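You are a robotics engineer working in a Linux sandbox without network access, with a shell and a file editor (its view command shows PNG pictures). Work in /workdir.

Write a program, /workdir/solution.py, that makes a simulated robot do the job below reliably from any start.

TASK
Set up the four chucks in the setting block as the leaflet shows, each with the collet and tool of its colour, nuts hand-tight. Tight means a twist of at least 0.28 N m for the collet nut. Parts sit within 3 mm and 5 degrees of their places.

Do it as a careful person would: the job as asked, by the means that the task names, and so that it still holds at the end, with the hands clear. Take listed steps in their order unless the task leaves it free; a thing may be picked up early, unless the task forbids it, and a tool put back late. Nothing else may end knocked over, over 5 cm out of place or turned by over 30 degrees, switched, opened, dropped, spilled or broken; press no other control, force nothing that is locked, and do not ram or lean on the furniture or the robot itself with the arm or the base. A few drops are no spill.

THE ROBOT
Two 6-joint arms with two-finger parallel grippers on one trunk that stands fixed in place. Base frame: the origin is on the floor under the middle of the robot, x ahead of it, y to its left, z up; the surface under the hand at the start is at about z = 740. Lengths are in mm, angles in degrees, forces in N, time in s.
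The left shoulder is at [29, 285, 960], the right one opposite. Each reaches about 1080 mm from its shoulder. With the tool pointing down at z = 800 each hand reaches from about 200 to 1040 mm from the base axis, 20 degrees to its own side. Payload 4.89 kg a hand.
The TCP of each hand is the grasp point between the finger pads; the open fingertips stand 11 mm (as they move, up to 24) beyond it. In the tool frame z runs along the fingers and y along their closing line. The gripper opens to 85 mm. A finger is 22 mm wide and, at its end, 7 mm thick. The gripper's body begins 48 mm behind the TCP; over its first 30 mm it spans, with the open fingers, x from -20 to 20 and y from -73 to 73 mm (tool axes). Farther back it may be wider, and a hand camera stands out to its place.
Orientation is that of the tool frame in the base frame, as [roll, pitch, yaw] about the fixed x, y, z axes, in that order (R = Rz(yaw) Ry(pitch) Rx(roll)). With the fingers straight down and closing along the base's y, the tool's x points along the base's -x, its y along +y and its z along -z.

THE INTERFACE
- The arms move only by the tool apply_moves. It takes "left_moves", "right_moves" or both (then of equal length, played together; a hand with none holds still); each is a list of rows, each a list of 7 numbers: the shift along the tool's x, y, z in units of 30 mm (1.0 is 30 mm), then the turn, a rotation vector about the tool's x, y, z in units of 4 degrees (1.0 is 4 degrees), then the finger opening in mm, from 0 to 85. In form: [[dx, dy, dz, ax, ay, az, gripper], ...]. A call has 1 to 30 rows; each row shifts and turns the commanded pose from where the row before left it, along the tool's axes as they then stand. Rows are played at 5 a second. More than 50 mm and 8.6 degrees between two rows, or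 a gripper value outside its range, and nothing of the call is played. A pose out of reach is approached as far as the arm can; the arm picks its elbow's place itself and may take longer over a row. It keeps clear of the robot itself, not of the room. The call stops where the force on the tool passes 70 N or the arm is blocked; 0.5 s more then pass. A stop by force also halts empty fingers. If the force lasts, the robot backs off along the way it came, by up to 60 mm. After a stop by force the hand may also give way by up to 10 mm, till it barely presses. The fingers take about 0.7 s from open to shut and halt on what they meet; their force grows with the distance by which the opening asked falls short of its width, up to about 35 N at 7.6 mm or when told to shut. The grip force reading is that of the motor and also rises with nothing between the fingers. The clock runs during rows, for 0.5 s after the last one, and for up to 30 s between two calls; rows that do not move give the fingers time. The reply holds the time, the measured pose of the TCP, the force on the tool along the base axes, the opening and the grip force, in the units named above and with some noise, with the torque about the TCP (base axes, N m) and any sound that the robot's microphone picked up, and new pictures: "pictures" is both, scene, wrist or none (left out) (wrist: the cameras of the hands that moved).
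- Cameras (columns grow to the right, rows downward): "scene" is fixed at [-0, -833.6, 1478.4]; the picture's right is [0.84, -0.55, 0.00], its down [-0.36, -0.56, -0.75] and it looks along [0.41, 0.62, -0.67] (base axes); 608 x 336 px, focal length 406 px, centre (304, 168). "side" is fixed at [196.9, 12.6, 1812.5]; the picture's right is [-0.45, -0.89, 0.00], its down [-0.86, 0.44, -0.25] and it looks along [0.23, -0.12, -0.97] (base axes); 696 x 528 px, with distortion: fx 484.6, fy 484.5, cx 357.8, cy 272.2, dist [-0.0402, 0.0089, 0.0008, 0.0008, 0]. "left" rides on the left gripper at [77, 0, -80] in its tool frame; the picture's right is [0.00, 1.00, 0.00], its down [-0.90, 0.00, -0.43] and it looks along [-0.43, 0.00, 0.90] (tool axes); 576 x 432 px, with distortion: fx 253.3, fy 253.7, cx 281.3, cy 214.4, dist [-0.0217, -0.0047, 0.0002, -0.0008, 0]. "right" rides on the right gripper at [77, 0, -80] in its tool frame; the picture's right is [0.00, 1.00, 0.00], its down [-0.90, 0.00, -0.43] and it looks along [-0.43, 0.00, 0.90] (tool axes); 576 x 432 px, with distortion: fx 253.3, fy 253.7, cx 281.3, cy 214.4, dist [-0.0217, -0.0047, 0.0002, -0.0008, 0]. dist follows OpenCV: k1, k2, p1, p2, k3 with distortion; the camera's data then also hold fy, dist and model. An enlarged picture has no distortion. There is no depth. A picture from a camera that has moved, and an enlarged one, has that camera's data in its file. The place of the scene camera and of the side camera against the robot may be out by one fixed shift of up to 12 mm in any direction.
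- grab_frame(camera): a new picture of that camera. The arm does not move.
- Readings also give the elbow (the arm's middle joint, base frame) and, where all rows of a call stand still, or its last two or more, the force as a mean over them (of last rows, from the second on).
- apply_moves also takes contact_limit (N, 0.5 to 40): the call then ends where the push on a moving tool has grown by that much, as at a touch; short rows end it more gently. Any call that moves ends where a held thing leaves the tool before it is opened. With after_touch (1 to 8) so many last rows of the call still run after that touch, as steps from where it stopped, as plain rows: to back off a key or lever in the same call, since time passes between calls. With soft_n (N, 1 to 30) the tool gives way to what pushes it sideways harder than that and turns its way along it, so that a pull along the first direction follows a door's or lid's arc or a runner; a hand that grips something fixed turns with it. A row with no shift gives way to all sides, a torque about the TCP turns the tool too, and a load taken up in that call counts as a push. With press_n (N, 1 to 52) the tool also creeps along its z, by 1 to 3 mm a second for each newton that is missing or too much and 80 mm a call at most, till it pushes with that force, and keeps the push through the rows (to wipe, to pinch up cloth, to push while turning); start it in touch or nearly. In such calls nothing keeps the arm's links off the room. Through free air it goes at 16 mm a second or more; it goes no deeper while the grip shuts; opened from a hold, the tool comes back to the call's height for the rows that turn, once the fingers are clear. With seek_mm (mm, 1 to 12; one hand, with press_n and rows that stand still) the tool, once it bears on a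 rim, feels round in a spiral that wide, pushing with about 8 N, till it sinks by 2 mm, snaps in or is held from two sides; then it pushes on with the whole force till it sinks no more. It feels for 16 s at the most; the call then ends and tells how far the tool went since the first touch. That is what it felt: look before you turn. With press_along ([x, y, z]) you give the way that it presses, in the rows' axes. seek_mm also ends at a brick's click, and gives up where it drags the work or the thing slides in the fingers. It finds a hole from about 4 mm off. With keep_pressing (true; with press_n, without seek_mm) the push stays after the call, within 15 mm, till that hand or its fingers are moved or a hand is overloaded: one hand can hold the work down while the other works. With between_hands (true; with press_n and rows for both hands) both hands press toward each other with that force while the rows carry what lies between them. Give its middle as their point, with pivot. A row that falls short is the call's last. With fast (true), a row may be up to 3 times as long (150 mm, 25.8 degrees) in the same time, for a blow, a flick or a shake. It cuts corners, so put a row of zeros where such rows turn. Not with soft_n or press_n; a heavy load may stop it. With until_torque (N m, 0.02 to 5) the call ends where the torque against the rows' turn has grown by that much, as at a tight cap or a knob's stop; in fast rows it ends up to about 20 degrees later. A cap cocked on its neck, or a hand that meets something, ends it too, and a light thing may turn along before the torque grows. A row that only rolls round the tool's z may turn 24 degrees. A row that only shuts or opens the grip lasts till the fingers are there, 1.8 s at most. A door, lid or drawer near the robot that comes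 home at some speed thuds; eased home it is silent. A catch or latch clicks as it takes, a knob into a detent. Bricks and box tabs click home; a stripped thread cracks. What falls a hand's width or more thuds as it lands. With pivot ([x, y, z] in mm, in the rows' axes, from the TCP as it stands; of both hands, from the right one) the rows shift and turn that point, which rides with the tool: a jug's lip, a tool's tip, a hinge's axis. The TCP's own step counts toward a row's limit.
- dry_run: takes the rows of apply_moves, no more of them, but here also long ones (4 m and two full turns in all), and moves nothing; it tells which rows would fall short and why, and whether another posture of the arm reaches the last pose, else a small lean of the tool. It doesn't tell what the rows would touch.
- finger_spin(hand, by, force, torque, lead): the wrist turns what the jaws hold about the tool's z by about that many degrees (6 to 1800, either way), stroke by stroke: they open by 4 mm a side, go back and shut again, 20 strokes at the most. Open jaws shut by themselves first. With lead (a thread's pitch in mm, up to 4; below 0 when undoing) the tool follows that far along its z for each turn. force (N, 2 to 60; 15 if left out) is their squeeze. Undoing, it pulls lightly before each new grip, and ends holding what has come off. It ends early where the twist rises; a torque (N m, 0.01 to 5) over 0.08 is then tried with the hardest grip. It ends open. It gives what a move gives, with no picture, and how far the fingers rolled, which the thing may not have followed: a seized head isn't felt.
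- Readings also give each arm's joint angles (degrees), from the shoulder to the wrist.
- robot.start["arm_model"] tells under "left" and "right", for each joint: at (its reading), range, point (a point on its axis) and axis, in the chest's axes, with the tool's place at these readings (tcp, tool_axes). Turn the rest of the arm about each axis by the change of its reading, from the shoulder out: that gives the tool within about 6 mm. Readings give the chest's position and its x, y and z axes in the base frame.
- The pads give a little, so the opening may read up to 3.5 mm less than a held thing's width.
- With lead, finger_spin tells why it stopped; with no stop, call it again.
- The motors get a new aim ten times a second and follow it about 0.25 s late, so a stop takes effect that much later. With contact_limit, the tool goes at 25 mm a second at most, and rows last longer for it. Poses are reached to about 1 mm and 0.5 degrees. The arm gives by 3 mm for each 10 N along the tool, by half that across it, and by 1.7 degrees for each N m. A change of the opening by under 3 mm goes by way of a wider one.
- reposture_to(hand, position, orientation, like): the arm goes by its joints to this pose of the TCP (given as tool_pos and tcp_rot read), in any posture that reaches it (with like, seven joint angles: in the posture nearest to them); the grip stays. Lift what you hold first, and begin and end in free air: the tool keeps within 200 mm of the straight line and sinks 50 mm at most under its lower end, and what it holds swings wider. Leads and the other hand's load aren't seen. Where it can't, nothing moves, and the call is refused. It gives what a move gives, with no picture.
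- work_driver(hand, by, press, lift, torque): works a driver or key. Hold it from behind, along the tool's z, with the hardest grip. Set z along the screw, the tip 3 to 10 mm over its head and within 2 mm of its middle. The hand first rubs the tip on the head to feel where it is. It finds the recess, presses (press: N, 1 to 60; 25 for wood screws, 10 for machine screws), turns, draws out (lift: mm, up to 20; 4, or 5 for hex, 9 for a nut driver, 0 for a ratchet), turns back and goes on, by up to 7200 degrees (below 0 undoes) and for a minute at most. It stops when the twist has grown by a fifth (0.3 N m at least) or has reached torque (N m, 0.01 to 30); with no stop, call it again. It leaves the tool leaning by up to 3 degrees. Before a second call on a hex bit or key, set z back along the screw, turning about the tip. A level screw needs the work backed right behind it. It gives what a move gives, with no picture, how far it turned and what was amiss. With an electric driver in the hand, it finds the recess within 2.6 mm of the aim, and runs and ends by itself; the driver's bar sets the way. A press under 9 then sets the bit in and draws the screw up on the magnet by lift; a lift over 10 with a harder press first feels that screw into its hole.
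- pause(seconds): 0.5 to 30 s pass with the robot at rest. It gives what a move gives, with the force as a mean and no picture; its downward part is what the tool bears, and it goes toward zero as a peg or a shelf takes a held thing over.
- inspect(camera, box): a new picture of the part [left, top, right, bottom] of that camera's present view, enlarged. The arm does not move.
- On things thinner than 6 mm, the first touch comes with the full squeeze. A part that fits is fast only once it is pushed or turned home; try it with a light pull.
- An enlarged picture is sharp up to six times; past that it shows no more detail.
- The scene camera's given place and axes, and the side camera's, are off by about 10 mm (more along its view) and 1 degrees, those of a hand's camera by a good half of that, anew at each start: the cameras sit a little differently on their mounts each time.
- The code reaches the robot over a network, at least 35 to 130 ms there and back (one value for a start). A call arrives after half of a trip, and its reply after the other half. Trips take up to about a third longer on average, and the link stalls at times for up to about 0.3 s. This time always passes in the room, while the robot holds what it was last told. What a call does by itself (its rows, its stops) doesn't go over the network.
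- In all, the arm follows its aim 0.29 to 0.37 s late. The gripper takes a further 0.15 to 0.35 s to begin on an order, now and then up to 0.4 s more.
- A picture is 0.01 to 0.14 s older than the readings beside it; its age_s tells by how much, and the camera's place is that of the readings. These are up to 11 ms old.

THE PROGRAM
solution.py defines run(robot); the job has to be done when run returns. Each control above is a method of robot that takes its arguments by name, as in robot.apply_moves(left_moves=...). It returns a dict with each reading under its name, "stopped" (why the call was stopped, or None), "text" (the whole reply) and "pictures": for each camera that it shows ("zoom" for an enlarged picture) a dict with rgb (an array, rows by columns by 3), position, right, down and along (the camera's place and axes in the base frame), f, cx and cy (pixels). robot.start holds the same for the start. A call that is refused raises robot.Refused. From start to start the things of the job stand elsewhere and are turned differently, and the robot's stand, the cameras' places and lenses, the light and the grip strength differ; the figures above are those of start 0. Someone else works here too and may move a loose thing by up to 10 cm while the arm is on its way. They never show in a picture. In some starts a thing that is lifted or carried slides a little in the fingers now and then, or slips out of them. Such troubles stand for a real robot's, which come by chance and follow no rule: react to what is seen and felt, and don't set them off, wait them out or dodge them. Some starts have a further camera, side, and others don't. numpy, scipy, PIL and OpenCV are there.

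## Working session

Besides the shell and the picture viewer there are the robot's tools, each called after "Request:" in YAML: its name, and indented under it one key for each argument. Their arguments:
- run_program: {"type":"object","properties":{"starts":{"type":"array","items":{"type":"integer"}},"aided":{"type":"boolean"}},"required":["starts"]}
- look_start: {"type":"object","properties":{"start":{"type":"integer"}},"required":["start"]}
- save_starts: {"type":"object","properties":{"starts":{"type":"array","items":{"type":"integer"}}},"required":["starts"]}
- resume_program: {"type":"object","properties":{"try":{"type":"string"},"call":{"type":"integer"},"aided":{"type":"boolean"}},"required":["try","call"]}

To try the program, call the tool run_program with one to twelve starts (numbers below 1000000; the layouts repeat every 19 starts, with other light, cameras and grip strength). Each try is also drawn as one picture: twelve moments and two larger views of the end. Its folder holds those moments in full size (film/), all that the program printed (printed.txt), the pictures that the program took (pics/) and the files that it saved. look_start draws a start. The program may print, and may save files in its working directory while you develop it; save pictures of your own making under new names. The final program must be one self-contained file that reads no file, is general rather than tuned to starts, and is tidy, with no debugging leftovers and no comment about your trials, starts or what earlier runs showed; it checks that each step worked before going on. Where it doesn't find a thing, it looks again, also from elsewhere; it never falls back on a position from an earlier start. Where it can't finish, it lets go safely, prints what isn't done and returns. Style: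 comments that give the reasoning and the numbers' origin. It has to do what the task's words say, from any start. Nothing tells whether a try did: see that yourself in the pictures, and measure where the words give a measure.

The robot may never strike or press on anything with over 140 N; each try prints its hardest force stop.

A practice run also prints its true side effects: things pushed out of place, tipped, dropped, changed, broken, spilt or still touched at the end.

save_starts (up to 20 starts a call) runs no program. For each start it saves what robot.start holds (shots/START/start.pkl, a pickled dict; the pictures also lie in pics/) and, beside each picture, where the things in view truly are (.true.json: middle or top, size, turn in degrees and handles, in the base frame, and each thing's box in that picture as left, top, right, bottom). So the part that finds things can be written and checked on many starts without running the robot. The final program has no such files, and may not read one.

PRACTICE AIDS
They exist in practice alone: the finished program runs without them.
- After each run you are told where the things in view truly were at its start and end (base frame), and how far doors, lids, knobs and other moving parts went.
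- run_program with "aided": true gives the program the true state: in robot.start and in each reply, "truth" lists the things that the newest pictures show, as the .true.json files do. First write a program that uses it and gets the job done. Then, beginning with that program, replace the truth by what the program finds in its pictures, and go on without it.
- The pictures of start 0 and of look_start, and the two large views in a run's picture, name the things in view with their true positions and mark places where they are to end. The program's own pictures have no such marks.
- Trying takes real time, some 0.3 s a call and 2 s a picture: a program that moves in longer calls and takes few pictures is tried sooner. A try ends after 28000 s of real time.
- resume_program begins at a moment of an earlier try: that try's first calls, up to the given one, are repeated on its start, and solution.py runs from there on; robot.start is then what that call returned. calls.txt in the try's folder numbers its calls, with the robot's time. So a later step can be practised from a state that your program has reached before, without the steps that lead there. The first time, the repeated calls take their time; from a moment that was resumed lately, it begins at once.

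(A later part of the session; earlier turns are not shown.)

```bash
cd /workdir && cat src/70_plan.py
```

```text
# ---------------------------------------------------------------- choosing a grip

# How far above its seat a part may be let go, because its bore guides it the rest of the way.
FREE_FALL = {"chuck": 0, "collet": 12, "nut": 0, "tool": 18}
TRUNK = Boxes(Pose(), [((-150, -420, 0), (150, 420, 930))])     # what the robot keeps its arms off


def grip_on(part, R, opening, floor):
    """The part's pose in a hand with the axes R that gives the pads most of its hold, or None.

    The part's axis lies in the pads' plane, so what is left to choose is how far it passes beside
    the pads' middle and how deep it reaches in. Also returns the length that is gripped.
    """
    shape, (low, high) = part.shape, part.shape.hold
    axis = unit(part.pose.axis @ R * (1, 0, 1)) + (1e-6, 0, 1e-6)
    across, tip = np.cross(Y, axis), fingertip(shape.width)
    aside, deep = (a.ravel() for a in np.meshgrid(np.arange(-14, 14.1, 0.5), np.arange(low - 14, high + 14)))
    foot = Z * (tip - 9) + aside[:, None] * across - deep[:, None] * axis
    # Where the axis enters and leaves the pad, if it should lie 1.5 mm to either side.
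    lines = foot[:, None, ::2] + np.outer((-1.5, 1.5), across[::2])
    ends = np.stack([(edge - lines) / axis[::2] for edge in ((-11, tip - 37), (11, tip))])
    enter, leave = ends.min(axis=0).max(axis=(1, 2)), ends.max(axis=0).min(axis=(1, 2))
    gripped = np.minimum(leave, high) - np.maximum(enter, low)
    # The pads stay 1.2 mm over the floor, and off a chuck's ring, which is wider than its nose.
    lowest = min((hand_points(round(width)) @ R[2]).min() for width in (opening, shape.width))
    fine = (part.pose.p[2] - foot @ R[2] + lowest > floor + 1.2) & (gripped > 5)
    if shape.kind == "chuck":
        fine &= enter > low + 11 * abs(axis[0] * axis[2])
    if not fine.any():
        return None
    best = np.where(fine, gripped - 0.15 * abs(aside) - 0.2 * np.maximum(low - enter, 0), -99).argmax()
    return Pose(foot[best], np.array([unit(across), Y, unit(axis)]).T), gripped[best] / (high - low)


def approaches(part):
    """Tool axes whose closing line is square to the part's axis."""
    axis = part.pose.axis
    if part.on_end:
        upright = swing(Z, axis * np.sign(axis[2]))
        leans = (0, 15, -15, 30, -30, 45, -45) if axis[2] > 0 else (30, -30, 42, -42, 55, -55, 65, -65)
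        return [upright @ tool_axes(yaw) @ turn(Y * lean) for yaw in range(0, 360, 15) for lean in leans]
    return [turn(axis * roll) @ tool_axes(bearing(axis) + flip) @ turn(Y * lean) for roll, flip, lean
            in product((0, 12, -12, 25, -25, 40, -40), (0, 180), range(-60, 61, 10))]


def sagged(held, R, tilt):
    """A held part's pose in a hand with the axes R, once it has swung down to at most this tilt."""
    up = unit(R[2] * (1, 0, 1))
    way = unit(np.cross(held.pose.axis, up))
    return held.pose.turned(turn(way * max(angle(held.pose.axis, up) - tilt, 0)), held.handle)


def lean_cost(R):
    lean = angle(R[:, 2], -Z)
    return lean / 50 + (lean / 42) ** 2


def crowding(gap):
    """The cost of passing this near to something; under 1 mm is out of the question."""
    return 12 * np.exp(-gap / 4) if gap > 1 else np.inf


class Plan:
    """A way to get at a part: the arm, its pose and its opening.

    For a proper grip it also holds the part's pose in the hand, and else the shifts to go through.
    """

    def __init__(self, arm, take, opening, grip=None, shifts=None):
        self.arm, self.take, self.opening, self.grip, self.shifts = arm, take, opening, grip, shifts


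class Planner:
    """Finds the cheapest ways to bring one part to any of some goal poses."""

    def __init__(self, cell, part, goals, ignored=None):
        self.cell, self.part, self.shape, self.goals = cell, part, part.shape, goals
        self.others = [thing for thing in cell.loose + cell.fitted if thing not in (part, ignored)]
        self.put_costs = {}

    def posture_cost(self, arm, pose):
        solved = arm.linkage.solve(pose)
        if not solved or not arm.linkage.solve(pose.at_height(max(pose.p[2] + 90, 960))):
            return np.inf
        joints, points = solved
        # The forearm and the wrist's housings stay within 65 mm of the lines between the joints.
        joins = [*points[2:5], points[5] - 100 * pose.axis, points[5] - 50 * pose.axis]
        links = np.vstack([np.linspace(a, b, 2 + int(norm(b - a) / 40)) for a, b in zip(joins, joins[1:])])
        room = min(self.cell.clearance(links, self.others, 100), *TRUNK.gap(links), *links[:, 2] - TABLE) - 65
        # The arm folds onto itself at an elbow angle of 158 degrees, and its wrist locks near 0 and 180.
        strain = 6 * ramp(joints[2], 145, 160) + 2 * ramp(joints[2], 50, 20) + 6 * ramp(abs(joints[4] - 90), 55, 80)
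        # The other arm's shoulder sweeps a circle of 200 mm and cannot make way.
        strain += 10 * ramp(norm((links - self.cell.other(arm).linkage.points[0])[:, :2]).min(), 340, 220)
        return strain + crowding(room / 2) + abs(joints[0]) / 50 + abs(joints[5]) / 150

    def releases(self, grip):
        """Hand poses for the goals as (cost, pose), each raised as far as the fingers need."""
        opening = round(self.shape.width + 8)
        for goal in self.goals:
            pose = goal @ grip.inverse()
            if angle(pose.axis, -Z) > 92:
                continue
            below = [part for part in self.cell.fitted if norm((part.pose.p - goal.p)[:2]) < 10]
            shut = pose.outward(hand_points(opening - 8))
            sunk = TABLE - pose.outward(hand_points(opening))[:, 2].min()
            for rise in range(0, FREE_FALL[self.shape.kind] + 1, 2):
                if rise > sunk and all(part.gap(shut + Z * rise).min() > 1 for part in below):
                    pose = pose.shifted(Z * rise)
                    gap = self.cell.hand_clearance(pose, opening, [p for p in self.others if p not in below])
                    yield crowding(gap) + lean_cost(pose.R) + rise / (10 if below else 4), pose
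                    break

    def puts(self, arm, grip, R, most):
        """The best poses for letting go as (cost, pose), for a hand that now has the axes R."""
        sight, best = heading(arm.side * 55), []

        def bother(pose):
            # The other hand's camera sees a slide in the grip best when it looks along the closing line.
            hidden = 1 - abs(pose.R[:, 1] @ sight) + 3 * max(-pose.axis @ sight, 0)
            return hidden + abs(wrap(lean_and_yaw(pose.R)[1] - lean_and_yaw(R)[1])) / 180

        for cost, pose in cheapest((cost + bother(pose), pose) for cost, pose in self.releases(grip)):
            if len(best) < most or cost < best[-1][0]:
                best = cheapest(best + [(cost + self.posture_cost(arm, pose), pose)])[:most]
        return best

    def place_cost(self, hand, opening):
        """The cost of a hand's pose at the part. Each miss there calls for another pose and more room."""
        misses = [miss for miss in self.cell.misses if norm(miss.p - hand.p) < 60]
        if any(norm(turn_vector(miss.R.T @ hand.R)) + norm(miss.p - hand.p) < 20 for miss in misses):
            return np.inf
        return crowding(self.cell.hand_clearance(hand, opening, self.others) - 1.5 * len(misses)) + lean_cost(hand.R)

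    def takings(self, floor):
        """Hand poses on the part that keep the fingers over the floor, as (cost, pose, opening, grip)."""
        for R, spare in product(approaches(self.part), (14, 7)):
            opening = round(self.shape.width + spare)
            found = grip_on(self.part, R, opening, floor)
            if found:
                grip, gripped = found
                pose = Pose(self.part.pose.p - R @ grip.p, R)
                if self.part.gap(pose.outward(hand_points(opening))).min() > 0.5:
                    yield self.place_cost(pose, opening) + 3 * (1 - gripped) + (spare < 10), pose, opening, grip

    def put_cost(self, arm, grip, R):
        key = (arm, *(grip.p / 3).round(), *grip.axis.round(1))
        if key not in self.put_costs:
            self.put_costs[key] = min((cost for cost, _ in self.puts(arm, grip, R, 1)), default=np.inf)
        return self.put_costs[key]

    def plans_for(self, arm, takings):
        """The arm's three best plans. They differ, so that what rules out one may spare the next."""
        best = []
        for cost, take, opening, grip in takings:
            # A chuck's 4.2 N may swivel it in the pads until it hangs about 35 degrees off the vertical.
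            grips = grip, sagged(Part(self.shape, grip), take.R, 35 if self.shape.kind == "chuck" else 180)
            alike = [option for option in best if norm(turn_vector(option[1].take.R.T @ take.R)) < 25]
            bound = min((rival for rival, _ in alike + best[2:]), default=np.inf)
            least = np.mean([min(lean_cost(goal.R @ each.R.T) for goal in self.goals[:2]) for each in grips])
            if cost + least < bound:
                cost += self.posture_cost(arm, take)
            if cost + least < bound:
                low, high = sorted(self.put_cost(arm, each, take.R) for each in grips)
                cost += (low + min(high, low + 20)) / 2
                if cost < bound:
                    best = [option for option in best if option not in alike]
                    best = cheapest(best + [(cost, Plan(arm, take, opening, grip))])[:3]
        return best

    def plans(self):
        """Up to three plans for each arm, best first. A part on a fixture needs a shallower grip."""
        for floor in (self.part.bottom - 1, *(self.part.handle[2] + rise for rise in (-9, -5, -2))):
            takings = cheapest(self.takings(max(floor, TABLE)))
            plans = cheapest(plan for arm in self.cell.arms for plan in self.plans_for(arm, takings))
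            if plans:
                break
        return [plan for _, plan in plans]

    # Where no proper grip fits, the following bring a part into the open first.
    # Each gives (cost, hand pose, opening, shifts).

    def stations(self):
        """Places along the part's axis, each with the greatest radius that a finger meets there."""
        shape = self.shape
        return [(z, shape.radius_at(z + np.arange(-11, 12)).max())
                for z in np.linspace(6, shape.length - 6, 2 + int(shape.length / 25))]

    def room(self, way, fingers=np.zeros((0, 3))):
        """The worth of a shift of the part and the fingers: a short, clear way to an open place."""
        surface, drop = self.part.surface[::3], Z * (self.part.bottom - TABLE)
        points = np.vstack([surface + Z * 5, fingers])
        on_way = sum(self.cell.clearance(points + way * share, self.others, 8) for share in (0.1, 0.3, 0.5, 0.75))
        edge = (surface + way)[:, 0].min() - self.cell.terrain.front
        return 3 * on_way + self.cell.clearance(points + way - drop, self.others, 50) + min(edge, 70) - norm(way) / 8

    def pinches(self):
        """Any grips that would do for dragging the part.

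        They may lie off-centre, so that one finger slips in close by the part and draws it along.
        """
        shape, pose, found = self.shape, self.part.pose, []
        places = [(z, bearing(pose.axis), 2 * radius) for z, radius in self.stations()]
        if self.part.on_end:
            places = [(shape.length / 2, yaw, 2 * shape.radius) for yaw in range(0, 180, 20)]
        elif shape.length < 60:     # end to end
            places.append((shape.length / 2, bearing(pose.axis) + 90, shape.length + 3))
        floor = max(self.part.bottom, TABLE) + 1.5
        jaws = (7, 0), (24, 0), (24, 8), (24, -8), (24, 11), (24, -11)      # spare opening and offset
        for (z, yaw, width), flip, roll, lean, (spare, off) in product(
                places, (0, 180), range(-21, 22, 7), (0, 20, -20), jaws):
            R, opening = tool_axes(yaw + flip) @ turn(X * roll) @ turn(Y * lean), round(width + spare)
            hand = Pose(pose.outward(Z * z) + R @ (0, off, 4 - fingertip(width)), R)
            lowest = min(hand.outward(hand_points(round(each)))[:, 2].min() for each in (width, opening))
            hand = hand.shifted(Z * max(floor - lowest, 0))
            if lowest > floor - 3 and self.part.gap(hand.outward(hand_points(opening))).min() > 0:
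                found.append((self.place_cost(hand, opening) + crowding(spare / 2 + 2 - abs(off)) / 2, hand, opening))
        ways = [length * way for length in (45, 80, 130) for way in heading(np.arange(0, 360, 15))]
        for cost, hand, opening in cheapest(found)[:12]:
            fingers = hand.outward(hand_points(opening))[::3]
            way = max(ways, key=lambda way: self.room(way, fingers))
            yield cost, hand, opening, [Z * 4, way + Z * 4, way + Z * (TABLE - self.part.bottom)]

    def tippings(self):
        """Grips on an upended chuck's stud, to lead it over in an arc about its nose."""
        tilts = np.radians([15, 30, 45, 60])
        for yaw, side in product(range(0, 360, 30), (1, -1)):
            hand, way = Pose(self.part.pose.p + Z * (fingertip(11) - 9), tool_axes(yaw)), side * heading(yaw)
            arc = np.outer(110 * np.sin(tilts) + 15 * (1 - np.cos(tilts)), way)
            arc += np.outer(15 * np.sin(tilts) - 110 * (1 - np.cos(tilts)), Z)
            end = hand.shifted(arc[-1] - Z * 35)
            if end.p[0] > self.cell.terrain.front + 60:
                yield self.place_cost(hand, 25) + self.place_cost(end, 50), hand, 25, [*arc, end.p - hand.p]

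    def rolls(self):
        """Poses of the shut fingertips on top of a lying part, to roll it like a pencil.

        The place of touch runs back across the tips (22 by 15 mm) by as much as the part goes forward.
        Leaning by much over 20 degrees, they would only slide off.
        """
        pose = self.part.pose
        way = max(heading(bearing(pose.axis) + np.array([90, -90])),
                  key=lambda way: self.cell.terrain.gap(self.part.surface + 15 * way).mean())
        for (z, radius), yaw, lean, (first, last) in product(
                self.stations(), range(0, 360, 45), (0, 8, 15, 22), ((1, -1), (0.5, -1), (0, -1), (1, 0))):
            tilt, half = np.cross(Z, way) * lean, 5.5 if yaw % 180 == 90 else 8.5
            R, ahead = tool_axes(bearing(way) + yaw, tilt), turn(tilt) @ way
            hand = Pose(pose.outward(Z * z) - R[:, 2] * (radius + fingertip(1)) - first * half * ahead, R)
            run = (first - last) * half
            end = hand.shifted(run * (way + ahead))
            if abs(pose.axis[2]) < 0.4 and end.outward(hand_points(1))[:, 2].min() > TABLE + 1:
                cost = self.place_cost(hand, 1) + self.place_cost(end, 1) - run / 2 - radius / 2
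                yield cost, hand, 1, [end.p - hand.p]

    def slides(self):
        """Poses of the shut fingertips on top of a part, to slide it like a coin; a lying one lengthwise."""
        part, pose, found = self.part, self.part.pose, []
        # Places to touch, with z along the surface's normal and x the way in which the hand may lean.
        if part.on_end:
            ways = heading(np.arange(0, 360, 15))
            top = np.r_[part.mark[:2], part.surface[:, 2].max()]
            places = [Pose(top, turn(Z * yaw)) for yaw in range(0, 180, 15)]
        else:
            ways = heading(bearing(pose.axis) + np.array([0, 180]))
            places = [Pose(pose.outward(Z * z), turn(Z * bearing(pose.axis)) @ turn(X * roll))
                      @ Pose(Z * self.shape.radius_at(z)) for z, _ in self.stations() for roll in range(-22, 23, 11)]
        # The tips' face or an edge holds, a corner does not. Past 30 degrees, a finger's back would touch.
        for place, yaw, lean in product(places, range(0, 360, 90), range(-45, 46, 15)):
            if abs(lean) <= 30 or yaw % 180 == 0:
                R = tool_axes(yaw, Y * lean)
                hand = place @ Pose(R @ np.r_[np.sign(R[2, :2].round(2)) * (11, 7.5), -fingertip(1)], R)
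                found.append((self.place_cost(hand, 1) + angle(place.axis, Z) / 10, hand))
        ways = best_first((max(self.room(way * length) for length in (60, 130, 220)), way) for way in ways)
        for (cost, hand), (worth, way), run in product(cheapest(found)[:20], ways[:len(ways) // 2], (35, 70)):
            yield cost + self.place_cost(hand.shifted(run * way), 1) - (worth + run) / 10, hand, 1, [run * way]

    def makeshifts(self, ways):
        return [plan for _, plan in cheapest(
            (cost + self.posture_cost(arm, hand), Plan(arm, hand, opening, shifts=shifts))
            for cost, hand, opening, shifts in cheapest(ways)[:40] for arm in self.cell.arms)[:6]]
```

```bash
cd /workdir && cat src/80_job.py
```

```text
# ---------------------------------------------------------------- the job

class Job(Cell):
    """The leaflet's steps: chucks, collets, nuts, tools, and then the nuts made tight."""

    TRIES = 12
    NUT_TRAVEL = 5.4        # from resting on the thread to tight: 3.6 turns of 1.5 mm
    THREAD_PITCH = 1.5

    def __init__(self, robot):
        super().__init__(robot)
        self.tight = [False] * len(COLOURS)
        self.nudged = []        # where parts lay that had to be brought into the open

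    def seat(self, k, shape):
        return Pose(self.block.socket(k) + Z * shape.seat)

    def seat_goals(self, k, shape):
        return [Pose(self.seat(k, shape).p, turn(Z * yaw)) for yaw in range(0, 360, 15)]

    def mouth(self, k):
        """The height of what stands highest in a socket."""
        return max([Block.TOP + Block.KEY] + [part.surface[:, 2].max() for part in self.stacks[k]])

    # ------------------------------------------------------------ taking a part

    def approach(self, part, plans):
        """Bring a hand over the part by the first plan in reach, and fit the plan to a look from there."""
        for plan in plans:
            arm = plan.arm
            self.stand_by(self.other(arm))
            # Seen from straight above, a tool's head hides its collar.
            aside = ((plan.take @ arm.mount).p - part.mark) * (1, 1, 0)
            look = plan.take.shifted(unit(aside) * max(55 - norm(aside), 0) * (part.shape.kind == "tool"))
            above = max(*self.safe_heights(arm, [plan.take, look]), plan.take.p[2] + 40)
            if self.travel(arm, look.at_height(above), onward=plan.take):
                break
        else:
            return None
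        # Someone may have moved the part meanwhile. If it is hidden from here, the fingers will tell.
        views = [arm.close_view(part.surface, 12).behind(self.screens(part))]
        if views[0].sees(part.surface[abs(part.shape.surface[:, 2] - part.shape.mark_height) < 6]).mean() < 0.3:
            return plan
        pose, share = refine(part.shape, part.pose, views, (4, 3, 2, 1, 1), lift=0.3, tip=0.3)
        if share < 0.5:
            self.lookalikes.append(part)
            raise Trouble(f"the {part.shape.name} is no longer where it was")
        plan.take = pose @ part.pose.inverse() @ plan.take
        part.pose = right_way_round(pose, views) if part.shape is NUT and part.standing else pose
        return plan if part.pose is pose else None

    def reach_down(self, part, plan):
        arm, take = plan.arm, plan.take
        arm.grip = plan.opening
        arm.play(steps(arm.aim, [take.at_height(arm.aim.p[2])] * 4))
        self.misses.append(take)        # until the fingers are there
        # In a tight place, the fingers are lined up once more just before they pass the part's top.
        if self.hand_clearance(take, plan.opening, self.screens(part)[1:]) < 5 or plan.opening < part.shape.width + 10:
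            if not arm.feel_to(take.p[2] + part.surface[:, 2].max() + 3 - take.outward(arm.body)[:, 2].min(), limit=5):
                arm.settle(take.at_height(arm.pose.p[2]), within=0.8)
        if arm.feel_to(take.p[2] + 2, limit=5) and arm.pose.p[2] > take.p[2] + 5:
            raise Trouble(f"something is in the way of the {part.shape.name}")
        arm.settle(take.at_height(arm.pose.p[2]), within=1.2)
        arm.feel_to(take.p[2], limit=4, mm=1.5)

    def close_on(self, part, plan):
        arm = plan.arm
        self.reach_down(part, plan)
        stopped = arm.set_grip(0)
        if stopped or not (-3.5 < arm.opening - part.shape.width < 2.5 if plan.grip else arm.opening > 1):
            arm.let_go(plan.opening)
            raise Trouble(f"the fingers did not close on the {part.shape.name}")
        self.misses = [miss for miss in self.misses if norm(miss.p - plan.take.p) > 60]

    def drag(self, part):
        """Pull a part into the open by any place that the fingers get at; returns whether there is one."""
        planner = Planner(self, part, [])
        upended = part.shape.kind == "chuck" and part.pose.axis[2] < -0.9
        plan = self.approach(part, planner.makeshifts(planner.tippings() if upended else planner.pinches()))
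        if plan:
            arm = plan.arm
            self.close_on(part, plan)
            *way, end = (arm.aim.shifted(shift) for shift in plan.shifts)
            arm.play(steps(arm.aim, way, mm=5), contact_limit=15)
            arm.feel_to(end.p[2], limit=5, mm=3)
            arm.let_go(arm.opening + 10)
        return bool(plan)

    def rub(self, part, ways):
        """Move a part by the fingertips' friction, in one of these ways; returns whether any fits."""
        planner = Planner(self, part, [])
        plan = self.approach(part, planner.makeshifts(ways(planner)))
        if plan:
            arm = plan.arm
            self.reach_down(part, plan)
            self.misses.pop()
            shift = plan.shifts[0]
            way = steps(arm.aim, [arm.aim.shifted(shift)], mm=max(2.5, norm(shift) / 18))
            # The part may rock under the fingers, so the push gets 1.6 s to build up.
            arm.play([arm.aim] * 8 + way + way[-1:] * 3, press_n=4)
        return bool(plan)

    def nudge(self, part):
        """Drag, roll or slide a part; each time that it has not budged, the next of these comes first."""
        means = [lambda: self.drag(part), lambda: self.rub(part, Planner.rolls), lambda: self.rub(part, Planner.slides)]
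        first = sum(norm(part.mark - mark) < 5 for mark in self.nudged) % len(means)
        self.nudged.append(part.mark)
        return any(move() for move in means[first:] + means[:first])

    def take(self, part, plan):
        arm, shape = plan.arm, part.shape
        self.close_on(part, plan)
        # The pads centre the part between them and leave it otherwise as it stood.
        seen = arm.pose.inverse() @ part.pose
        grip = Pose(seen.p * (1, 0, 1), swing(plan.grip.axis, seen.axis * (1, 0, 1)) @ plan.grip.R)
        # A chuck that lay on its side is lifted until it could hang straight, and then looked at.
        swings = shape.kind == "chuck" and part.pose.axis[2] < 0.9
        arm.held = Part(shape, sagged(Part(shape, grip), plan.take.R, 55) if swings else grip)
        self.loose.remove(part)
        if arm.play(steps(arm.aim, [arm.aim.shifted(Z * (105 if swings else 24))], mm=8)):
            arm.let_go(plan.opening)
            raise Trouble(f"the {shape.name} is caught")
        if swings:
            self.check_grip(arm, [arm.close_view(arm.load.surface, 25)])

    def check_grip(self, arm, views):
        """Measure how the part lies in the fingers: it can slide and swivel in the pads' plane."""
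        load, shape, hand = arm.load, arm.held.shape, arm.pose

        def slid(x):
            return load.pose.turned(turn(hand.R[:, :2] @ x[3:]), load.handle).shifted(hand.R @ x[:3])

        def fitted(x):
            pose, share = fit_edges(shape.outline, slid, (6, 0.7, 6, 1, 15), views, (5, 3, 2, 1, 1), x)
            return share + likeness(shape, pose, views), pose

        starts = [np.r_[-slide * hand.R[2] * (1, 0, 1), 0, swivel]
                  for swivel, slide in product(range(-48, 49, 6), (0, 5, 10, 15))]
        starts = best_first((likeness(shape, slid(x), views), x) for x in starts)[:4]
        score, pose = best_first(fitted(x) for x in [np.zeros(5)] + [x for _, x in starts])[0]
        if score < 0.7:
            raise Trouble(f"the {shape.name} cannot be made out in the fingers")
        arm.held.pose = hand.inverse() @ pose

    @property
    def open_bench(self):
        """The bench in front of the block, where both arms reach."""
        return self.block.pose.outward(X * -150) + 90 * self.elsewhere

    def free_spot(self, near):
        """A roomy place on the bench, not far from the given one."""
        spots = self.block.pose.outward(level_grid((-230, -420), (-80, 421), 15, 6 + TABLE - Block.TOP))
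        spots = spots.reshape(-1, 3)
        room = np.min([self.terrain.gap(spots)] + [norm((spots[:, None] - part.surface[::3])[..., :2]).min(axis=1)
                                                   for part in self.loose], axis=0)
        return spots[np.argmax(np.minimum(room, 85) - norm(spots - near) / 12)]

    def bench_goals(self, shape, near):
        """Sets of poses for leaving a part on the bench, best first. Long parts are better laid down."""
        spot = self.free_spot(near)
        # An upended part that is set down 20 degrees past its balance sinks onto its side.
        balance = 180 - np.degrees(np.arctan2(shape.r[-3:].max(), shape.length / 2))
        # The hand will have to lean over a lying part's head, so that must not point at the block.
        lying, toppling = ([shape.resting(spot, side * tilt, yaw + 90 * side).shifted(Z)
                            for yaw in range(0, 181, 30) for side in (1, -1)]
                           for tilt in (shape.lying[0], balance - 20))
        standing, upended = ([shape.resting(spot, tilt, yaw).shifted(Z) for yaw in range(0, 360, 30)]
                             for tilt in (0, 180))
        return [standing, lying, toppling, upended] if shape.length < 60 else [lying, standing]

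    def put_down(self, arm):
        """Leave what the hand holds on a free spot of the bench."""
        shape = arm.held.shape
        for near in (self.open_bench, arm.pose.p):
            for goals in self.bench_goals(shape, near):
                for _, put in Planner(self, arm.load, goals).puts(arm, arm.held.pose, arm.pose.R, 3):
                    if self.travel(arm, put.shifted(Z * 30), onward=put):
                        arm.feel_to(put.p[2] - 3, limit=6 if shape.kind == "chuck" else 3, mm=3)
                        arm.let_go(arm.opening + 10)
                        return
        raise Trouble(f"there is no room to put the {shape.name} down")

    def make_room(self, part, goals):
        """Where a part cannot go to its socket in one grip, move what hinders that, or lay it better."""
        near = [other for gap, other in cheapest((other.gap(part.surface, 60).min(), other) for other in self.loose)
                if other is not part and gap < 60]
        blocking = (other for other in near if Planner(self, part, goals, ignored=other).plans())
        for mover in chain(blocking, [part], near):
            for aside in self.bench_goals(mover.shape, self.open_bench):
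                plan = self.approach(mover, Planner(self, mover, aside).plans())
                if plan:
                    self.take(mover, plan)
                    self.put_down(plan.arm)
                    return
            # What stands in a rack can only be lifted.
            racked = mover.standing and (mover.shape.length > 60 or mover.bottom > TABLE + 2)
            if not racked and self.nudge(mover):
                return
        self.misses = []
        raise Trouble(f"the {part.shape.name} lies out of the fingers' reach")

    # ------------------------------------------------------------ fitting a part

    def watch(self, arm, points, margin):
        """Near views of the points from the working hand and from the other one standing by."""
        views, observer = [arm.close_view(points, margin)], self.other(arm)
        if self.stand_by(observer):
            hand = Boxes(arm.pose, hand_boxes(arm.opening) + [[-1], [1]])
            views.append(observer.close_view(points, margin).behind([hand]))
        return views

    def socket_shift(self, k, part, views, spread):
        """How far off its place the views show a socket, or the chuck in it, past the given part."""
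        stack = self.stacks[k]
        base, outline = (stack[0].pose, stack[0].shape.outline) if stack else (self.block.pose, Block.outline)
        screens = [part] + (self.screens(stack[0]) if stack else self.fitted)
        pose, share = fit_edges(outline, base.shifted, [spread] * 3, [view.behind(screens) for view in views],
                                (2 * spread + 1, 2, 1.5, 1))
        return (pose.p - base.p) * (share > 0.35)

    def register(self, k, part, views):
        """From half a metre a view can be 2 mm out, so it is brought into line with the socket."""
        for view in views:
            view.reading = view.reading.shifted(-self.socket_shift(k, part, [view], 1.2))

    def sight(self, arm, k):
        """Check the grip over a socket; returns the part's seat as the same views show it."""
        rim = self.block.socket(k) + 24 * heading(np.arange(0, 360, 45))
        views = self.watch(arm, np.vstack([arm.load.surface, rim]), 12)
        self.register(k, arm.load, views[1:])
        self.check_grip(arm, views)
        if arm.held.shape is NUT:
            arm.held.pose = arm.pose.inverse() @ right_way_round(arm.load.pose, views)
        return self.seat(k, arm.held.shape).p + self.socket_shift(k, arm.load, views, 0.7)

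    def hover(self, arm, k):
        """Carry the held part to 18 mm over its socket: low, and not across the other sockets."""
        planner = Planner(self, arm.load, self.seat_goals(k, arm.held.shape))
        front = np.r_[(self.block.socket(k) - 90 * self.block.pose.R[:, 0])[:2], arm.aim.p[2]]
        via = front if norm((arm.aim.p - self.block.socket(k))[:2]) > 100 else None
        for _, put in planner.puts(arm, arm.held.pose, arm.pose.R, 5):
            if self.travel(arm, put.shifted(Z * (self.mouth(k) + 18 - (put @ arm.held.pose).p[2])), put, via):
                return
        raise Trouble(f"the {arm.held.shape.name} cannot be brought to its socket in this grip")

    def lower(self, arm, seat):
        """Lower the held part by feel; returns whether it went in. If not, the hand goes back up."""
        shape, start = arm.held.shape, arm.aim
        R = swing(arm.load.pose.axis, Z) @ arm.pose.R
        seated = Pose(seat - R @ arm.held.pose.p, R)
        # Where the narrow fit begins, and how near its seat the part must get, both over the seat.
        entry, enough = {"chuck": (9, 8.5), "collet": (14, 13), "nut": (5, 2.8), "tool": (34, 22)}[shape.kind]

        def left():
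            return arm.pose.p[2] - seated.p[2]

        arm.settle(seated.at_height(arm.pose.p[2]), within=2)
        if not arm.feel_to(seated.p[2] + entry + 2.5, limit=4):
            # A bore's chamfer catches within 1 mm. Should the middle fail, six places round it are tried.
            for push, aside in [(4, 0), (8, 0)] + [(6, 1.4 * heading(way)) for way in (0, 120, 240, 60, 180, 300)]:
                poised = seated.shifted(Z * max(left(), entry + 2) + aside)
                arm.settle(poised, within=0.4 if shape.kind == "tool" else 0.7)
                # The first few mm go in a move of their own, in which the arm strays least.
                if not arm.feel_to(seated.p[2] + entry - 4, limit=push, mm=2):
                    arm.feel_to(seated.p[2] - 2, limit=push, mm=3)
                if left() < enough:
                    return True
                arm.move(arm.aim.shifted(Z * 3))
        arm.move(start, mm=15)
        return False

    def insert(self, arm, k):
        """Line the held part up over its socket by sight, lower it and let go."""
        for _ in range(4):
            self.hover(arm, k)
            seat = self.sight(arm, k)
            lined_up = angle(arm.load.pose.axis, Z) < 5 and norm((arm.load.pose.p - seat)[:2]) < 8
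            if lined_up and self.lower(arm, seat):
                arm.let_go(arm.opening + 9)
                return
        raise Trouble(f"the {arm.held.shape.name} does not go in")

    def height_over_seat(self, arm, k, shape):
        """How high a part stands over its seat, by sight; infinite if it is not there or askew."""
        seat, socket = self.seat(k, shape), self.block.socket(k)
        self.rise(arm)
        self.look_at(arm, socket + Z * 50, 250, 0, 55)
        views = self.watch(arm, [socket + Z * 20, seat.outward(Z * shape.length)], 28)
        if shape is NUT:
            self.register(k, Part(shape, seat.shifted(Z * -3)), views)
        others = [part for part in self.fitted if part.shape is not shape or part not in self.stacks[k]]
        views = [view.behind([self.block] + others) for view in views]
        pose, share = max((refine(shape, seat.shifted(Z * z), views, (4, 3, 2, 1, 1), shift=0.8, lift=4, tip=1.5)
                           for z in ((-4, 1) if shape is NUT else (0, 6))), key=itemgetter(1))
        return pose.p[2] - seat.p[2] if share > 0.35 and angle(pose.axis, Z) < 7 else np.inf

    # ------------------------------------------------------------ turning chucks and nuts

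    def straddle(self, k, tip, width):
        """Put an open, upright hand around what stands in a socket, its fingertips at that height."""
        pose = Pose(np.r_[self.block.socket(k)[:2], tip + fingertip(width)], tool_axes(90))
        # A hand stands upright most easily about 550 mm from its base.
        for arm in sorted(self.arms, key=lambda arm: abs(norm((pose.p - arm.linkage.points[0])[:2]) - 550)):
            self.stand_by(self.other(arm))
            if self.travel(arm, pose.at_height(max(self.mouth(k), tip + 28) + 35), onward=pose):
                break
        else:
            raise Trouble(f"neither hand can stand upright over socket T{k + 1}")
        arm.set_grip(width + 10)
        arm.settle(pose.at_height(arm.pose.p[2]), within=2.5)
        touched = arm.feel_to(pose.p[2], limit=5)
        if touched and arm.pose.p[2] > pose.p[2] + 4:
            raise Trouble(f"something is in the way at socket T{k + 1}")
        height = arm.pose.p[2] if touched else np.clip(arm.pose.p[2], pose.p[2] - 1.5, pose.p[2] + 1.5)
        arm.settle(pose.at_height(height), within=0.5)
        return arm

    def drop_over_keys(self, k):
        """Turn a chuck that rests on the drive keys, pressing lightly, until its slots take them."""
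        # The fingertips come down on the chuck's ring, so that they cannot slide any farther.
        shape = CHUCKS[k]
        ring = self.seat(k, shape).p[2] + Block.KEY + shape.hold[0] - 2
        arm = self.straddle(k, ring + 2, shape.width)
        arm.set_grip(0)
        start, way = arm.pose, -1
        # 10 N bends the arm by 3 mm, which pushes the slots in as they pass at 15 degrees a second.
        arm.play([arm.aim] * 2, press_n=10)
        for _ in range(9):
            # Between yaw 100 and -100 the camera stays on the near side, away from the leaflet.
            left = 100 - way * lean_and_yaw(arm.aim.R)[1]
            bumped = arm.play([arm.aim] * 2 + arm.rolled(way * min(left, 48), 3), press_n=10, until_torque=0.22)
            if arm.pose.p[2] - fingertip(shape.width) < ring - 3:
                break
            if bumped or left < 50:
                way = -way
            if norm((arm.pose.p - start.p)[:2]) > 0.7:
                arm.settle(Pose(start.p, tool_axes(lean_and_yaw(arm.aim.R)[1])), within=0.6)
        arm.let_go(shape.width + 10)
        return arm

    def stroke(self, arm, degrees, step, torque, sink=0.0):
        """Grip the nut, turn it clockwise, let go and come back; returns whether the torque came."""
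        start = arm.pose
        arm.set_grip(0)
        if abs(arm.opening - NUT.width) > 3.5:
            arm.let_go(NUT.width + 10)
            raise Trouble("the fingers did not close on the nut")
        stopped = arm.play(arm.rolled(-degrees, step, sink), until_torque=torque)
        arm.let_go(NUT.width + 10)
        back = arm.rolled(90 - lean_and_yaw(arm.aim.R)[1], 22)
        arm.play(back + steps(back[-1], [Pose(start.p, tool_axes(90))]))
        return "torque" in (stopped or "")

    def start_nut(self, k):
        """Run a nut on by two turns: fast on its thread, while the collet still takes the tool."""
        arm = self.straddle(k, self.seat(k, NUT).p[2] + 7, NUT.width)
        for _ in range(4):
            if self.stroke(arm, 180, 20, 0.25, sink=0.75 * self.THREAD_PITCH):
                break
        return arm

    def tighten(self, k):
        # With the fingertips 11 mm down the nut, the longest tool ends 4 mm short of the palm.
        arm = self.straddle(k, self.seat(k, NUT).p[2] - self.NUT_TRAVEL + NUT.length - 11, NUT.width)
        if not any(self.stroke(arm, 180, 20, 0.2, sink=self.THREAD_PITCH / 2) for _ in range(10)):
            raise Trouble(f"the nut of T{k + 1} does not come home")
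        # Aim well over the 0.28 N m asked. A weak grip slips at about 0.45, and then less has to do.
        if not any(self.stroke(arm, 45, 3, torque) for torque in (0.44, 0.38, 0.32)):
            raise Trouble(f"the fingers slip on the nut of T{k + 1}")
        if abs(self.height_over_seat(arm, k, NUT) + self.NUT_TRAVEL) > 2.5:
            raise Trouble(f"the nut of T{k + 1} is tight but not down")
        self.tight[k] = True

    # ------------------------------------------------------------ the order of work

    def finish(self, k, shape, arm):
        """Turn home what stands in a socket and check it by sight; returns whether it is right."""
        part = Part(shape, self.seat(k, shape).shifted(Z * Block.KEY))
        self.loose.append(part)
        height = self.height_over_seat(arm, k, shape)
        for _ in range(3):
            if shape.kind in ("chuck", "collet") and 3 < height < 9:    # the chuck is on top of the keys
                arm = self.drop_over_keys(k)
            elif shape is NUT and -2 < height < 6:          # a cocked nut rights itself when turned
                arm = self.start_nut(k)
            else:
                break
            height = self.height_over_seat(arm, k, shape)
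        if not (-7 < height <= -2 if shape is NUT else abs(height) <= 3):
            return False
        part.pose = self.seat(k, shape).shifted(Z * height * (shape is NUT))
        self.loose.remove(part)
        self.stacks[k].append(part)
        return True

    def bring(self, k, shape, rank):
        """One try at fitting the nearest such part, or a farther one; returns whether it is in place."""
        choice = cheapest((norm(part.mark - self.block.socket(k)), part) for part in self.loose if part.shape is shape)
        if not choice:
            raise Trouble(f"the {shape.name} is nowhere to be seen")
        _, part = choice[rank % len(choice)]
        if not part.standing and not self.examine(part):
            self.lookalikes.append(part)
            raise Trouble(f"the {shape.name} is not where it seemed to be")
        goals = self.seat_goals(k, shape)
        plan = self.approach(part, Planner(self, part, goals).plans())
        if not plan:
            self.make_room(part, goals)
            return False
        self.take(part, plan)
        self.insert(plan.arm, k)
        return self.finish(k, shape, plan.arm)

    def free_hands(self):
        """Set down what a hand still holds, by feel if no good place is found, and lift it clear."""
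        for arm in self.arms:
            with suppress(Trouble):
                if arm.held:
                    self.put_down(arm)
            with suppress(Trouble):
                if arm.held:
                    arm.feel_to(TABLE, limit=4)
            if arm.grip == 0:
                arm.let_go(arm.opening + 10)
            self.rise(arm)

    def recover(self, k, shape):
        """After a try that did not end with the part in place, find out how things stand."""
        self.free_hands()
        arm = min(self.arms, key=lambda arm: norm(self.block.socket(k) - arm.linkage.points[0]))
        # A part that slips out over its socket often drops right into it.
        self.attempt(self.finish, k, shape, arm)
        self.survey()

    def fit_all(self, step, shapes):
        """Fit one kind of part. Standing ones go first: they fall easily and hinder lying ones."""
        tries = [0] * len(shapes)
        while pending := [k for k, stack in enumerate(self.stacks) if len(stack) == step and tries[k] < self.TRIES]:
            k = min(pending, key=lambda k: (tries[k] // 2, not any(
                part.standing for part in self.loose if part.shape is shapes[k])))
            if not self.attempt(self.bring, k, shapes[k], tries[k] // 2):
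                self.attempt(self.recover, k, shapes[k])
            tries[k] += 1

    def attempt(self, action, k, *details):
        try:
            return action(k, *details)
        except Trouble as trouble:
            print(f"T{k + 1}: {trouble}")
            self.free_hands()
            return False

    def work(self):
        for attempt in range(3):
            with suppress(*[Trouble] * (attempt < 2)):
                self.get_bearings()
                break
        for step, shapes in enumerate((CHUCKS, COLLETS, [NUT] * 4, TOOLS)):
            self.fit_all(step, shapes)
        for k, _ in product(range(4), range(3)):
            if len(self.stacks[k]) == len(KINDS) and not self.tight[k]:
                self.attempt(self.tighten, k)

    def report(self):
        for k, (colour, stack) in enumerate(zip(COLOURS, self.stacks)):
            undone = ["chuck", "collet", "nut", "tool", "tightening"][len(stack) + self.tight[k]:]
            print(f"T{k + 1} ({colour}):", "not done: " + ", ".join(undone) if undone else "done")


def run(robot):
    job = Job(robot)
    try:
        job.work()
    except (Trouble, robot.Refused) as trouble:
        print("Giving up:", trouble)
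    with suppress(Trouble, robot.Refused):
        job.free_hands()
        for arm in job.arms:
            if not (job.terrain and job.stand_by(arm)):
                job.park(arm)
    job.report()
```

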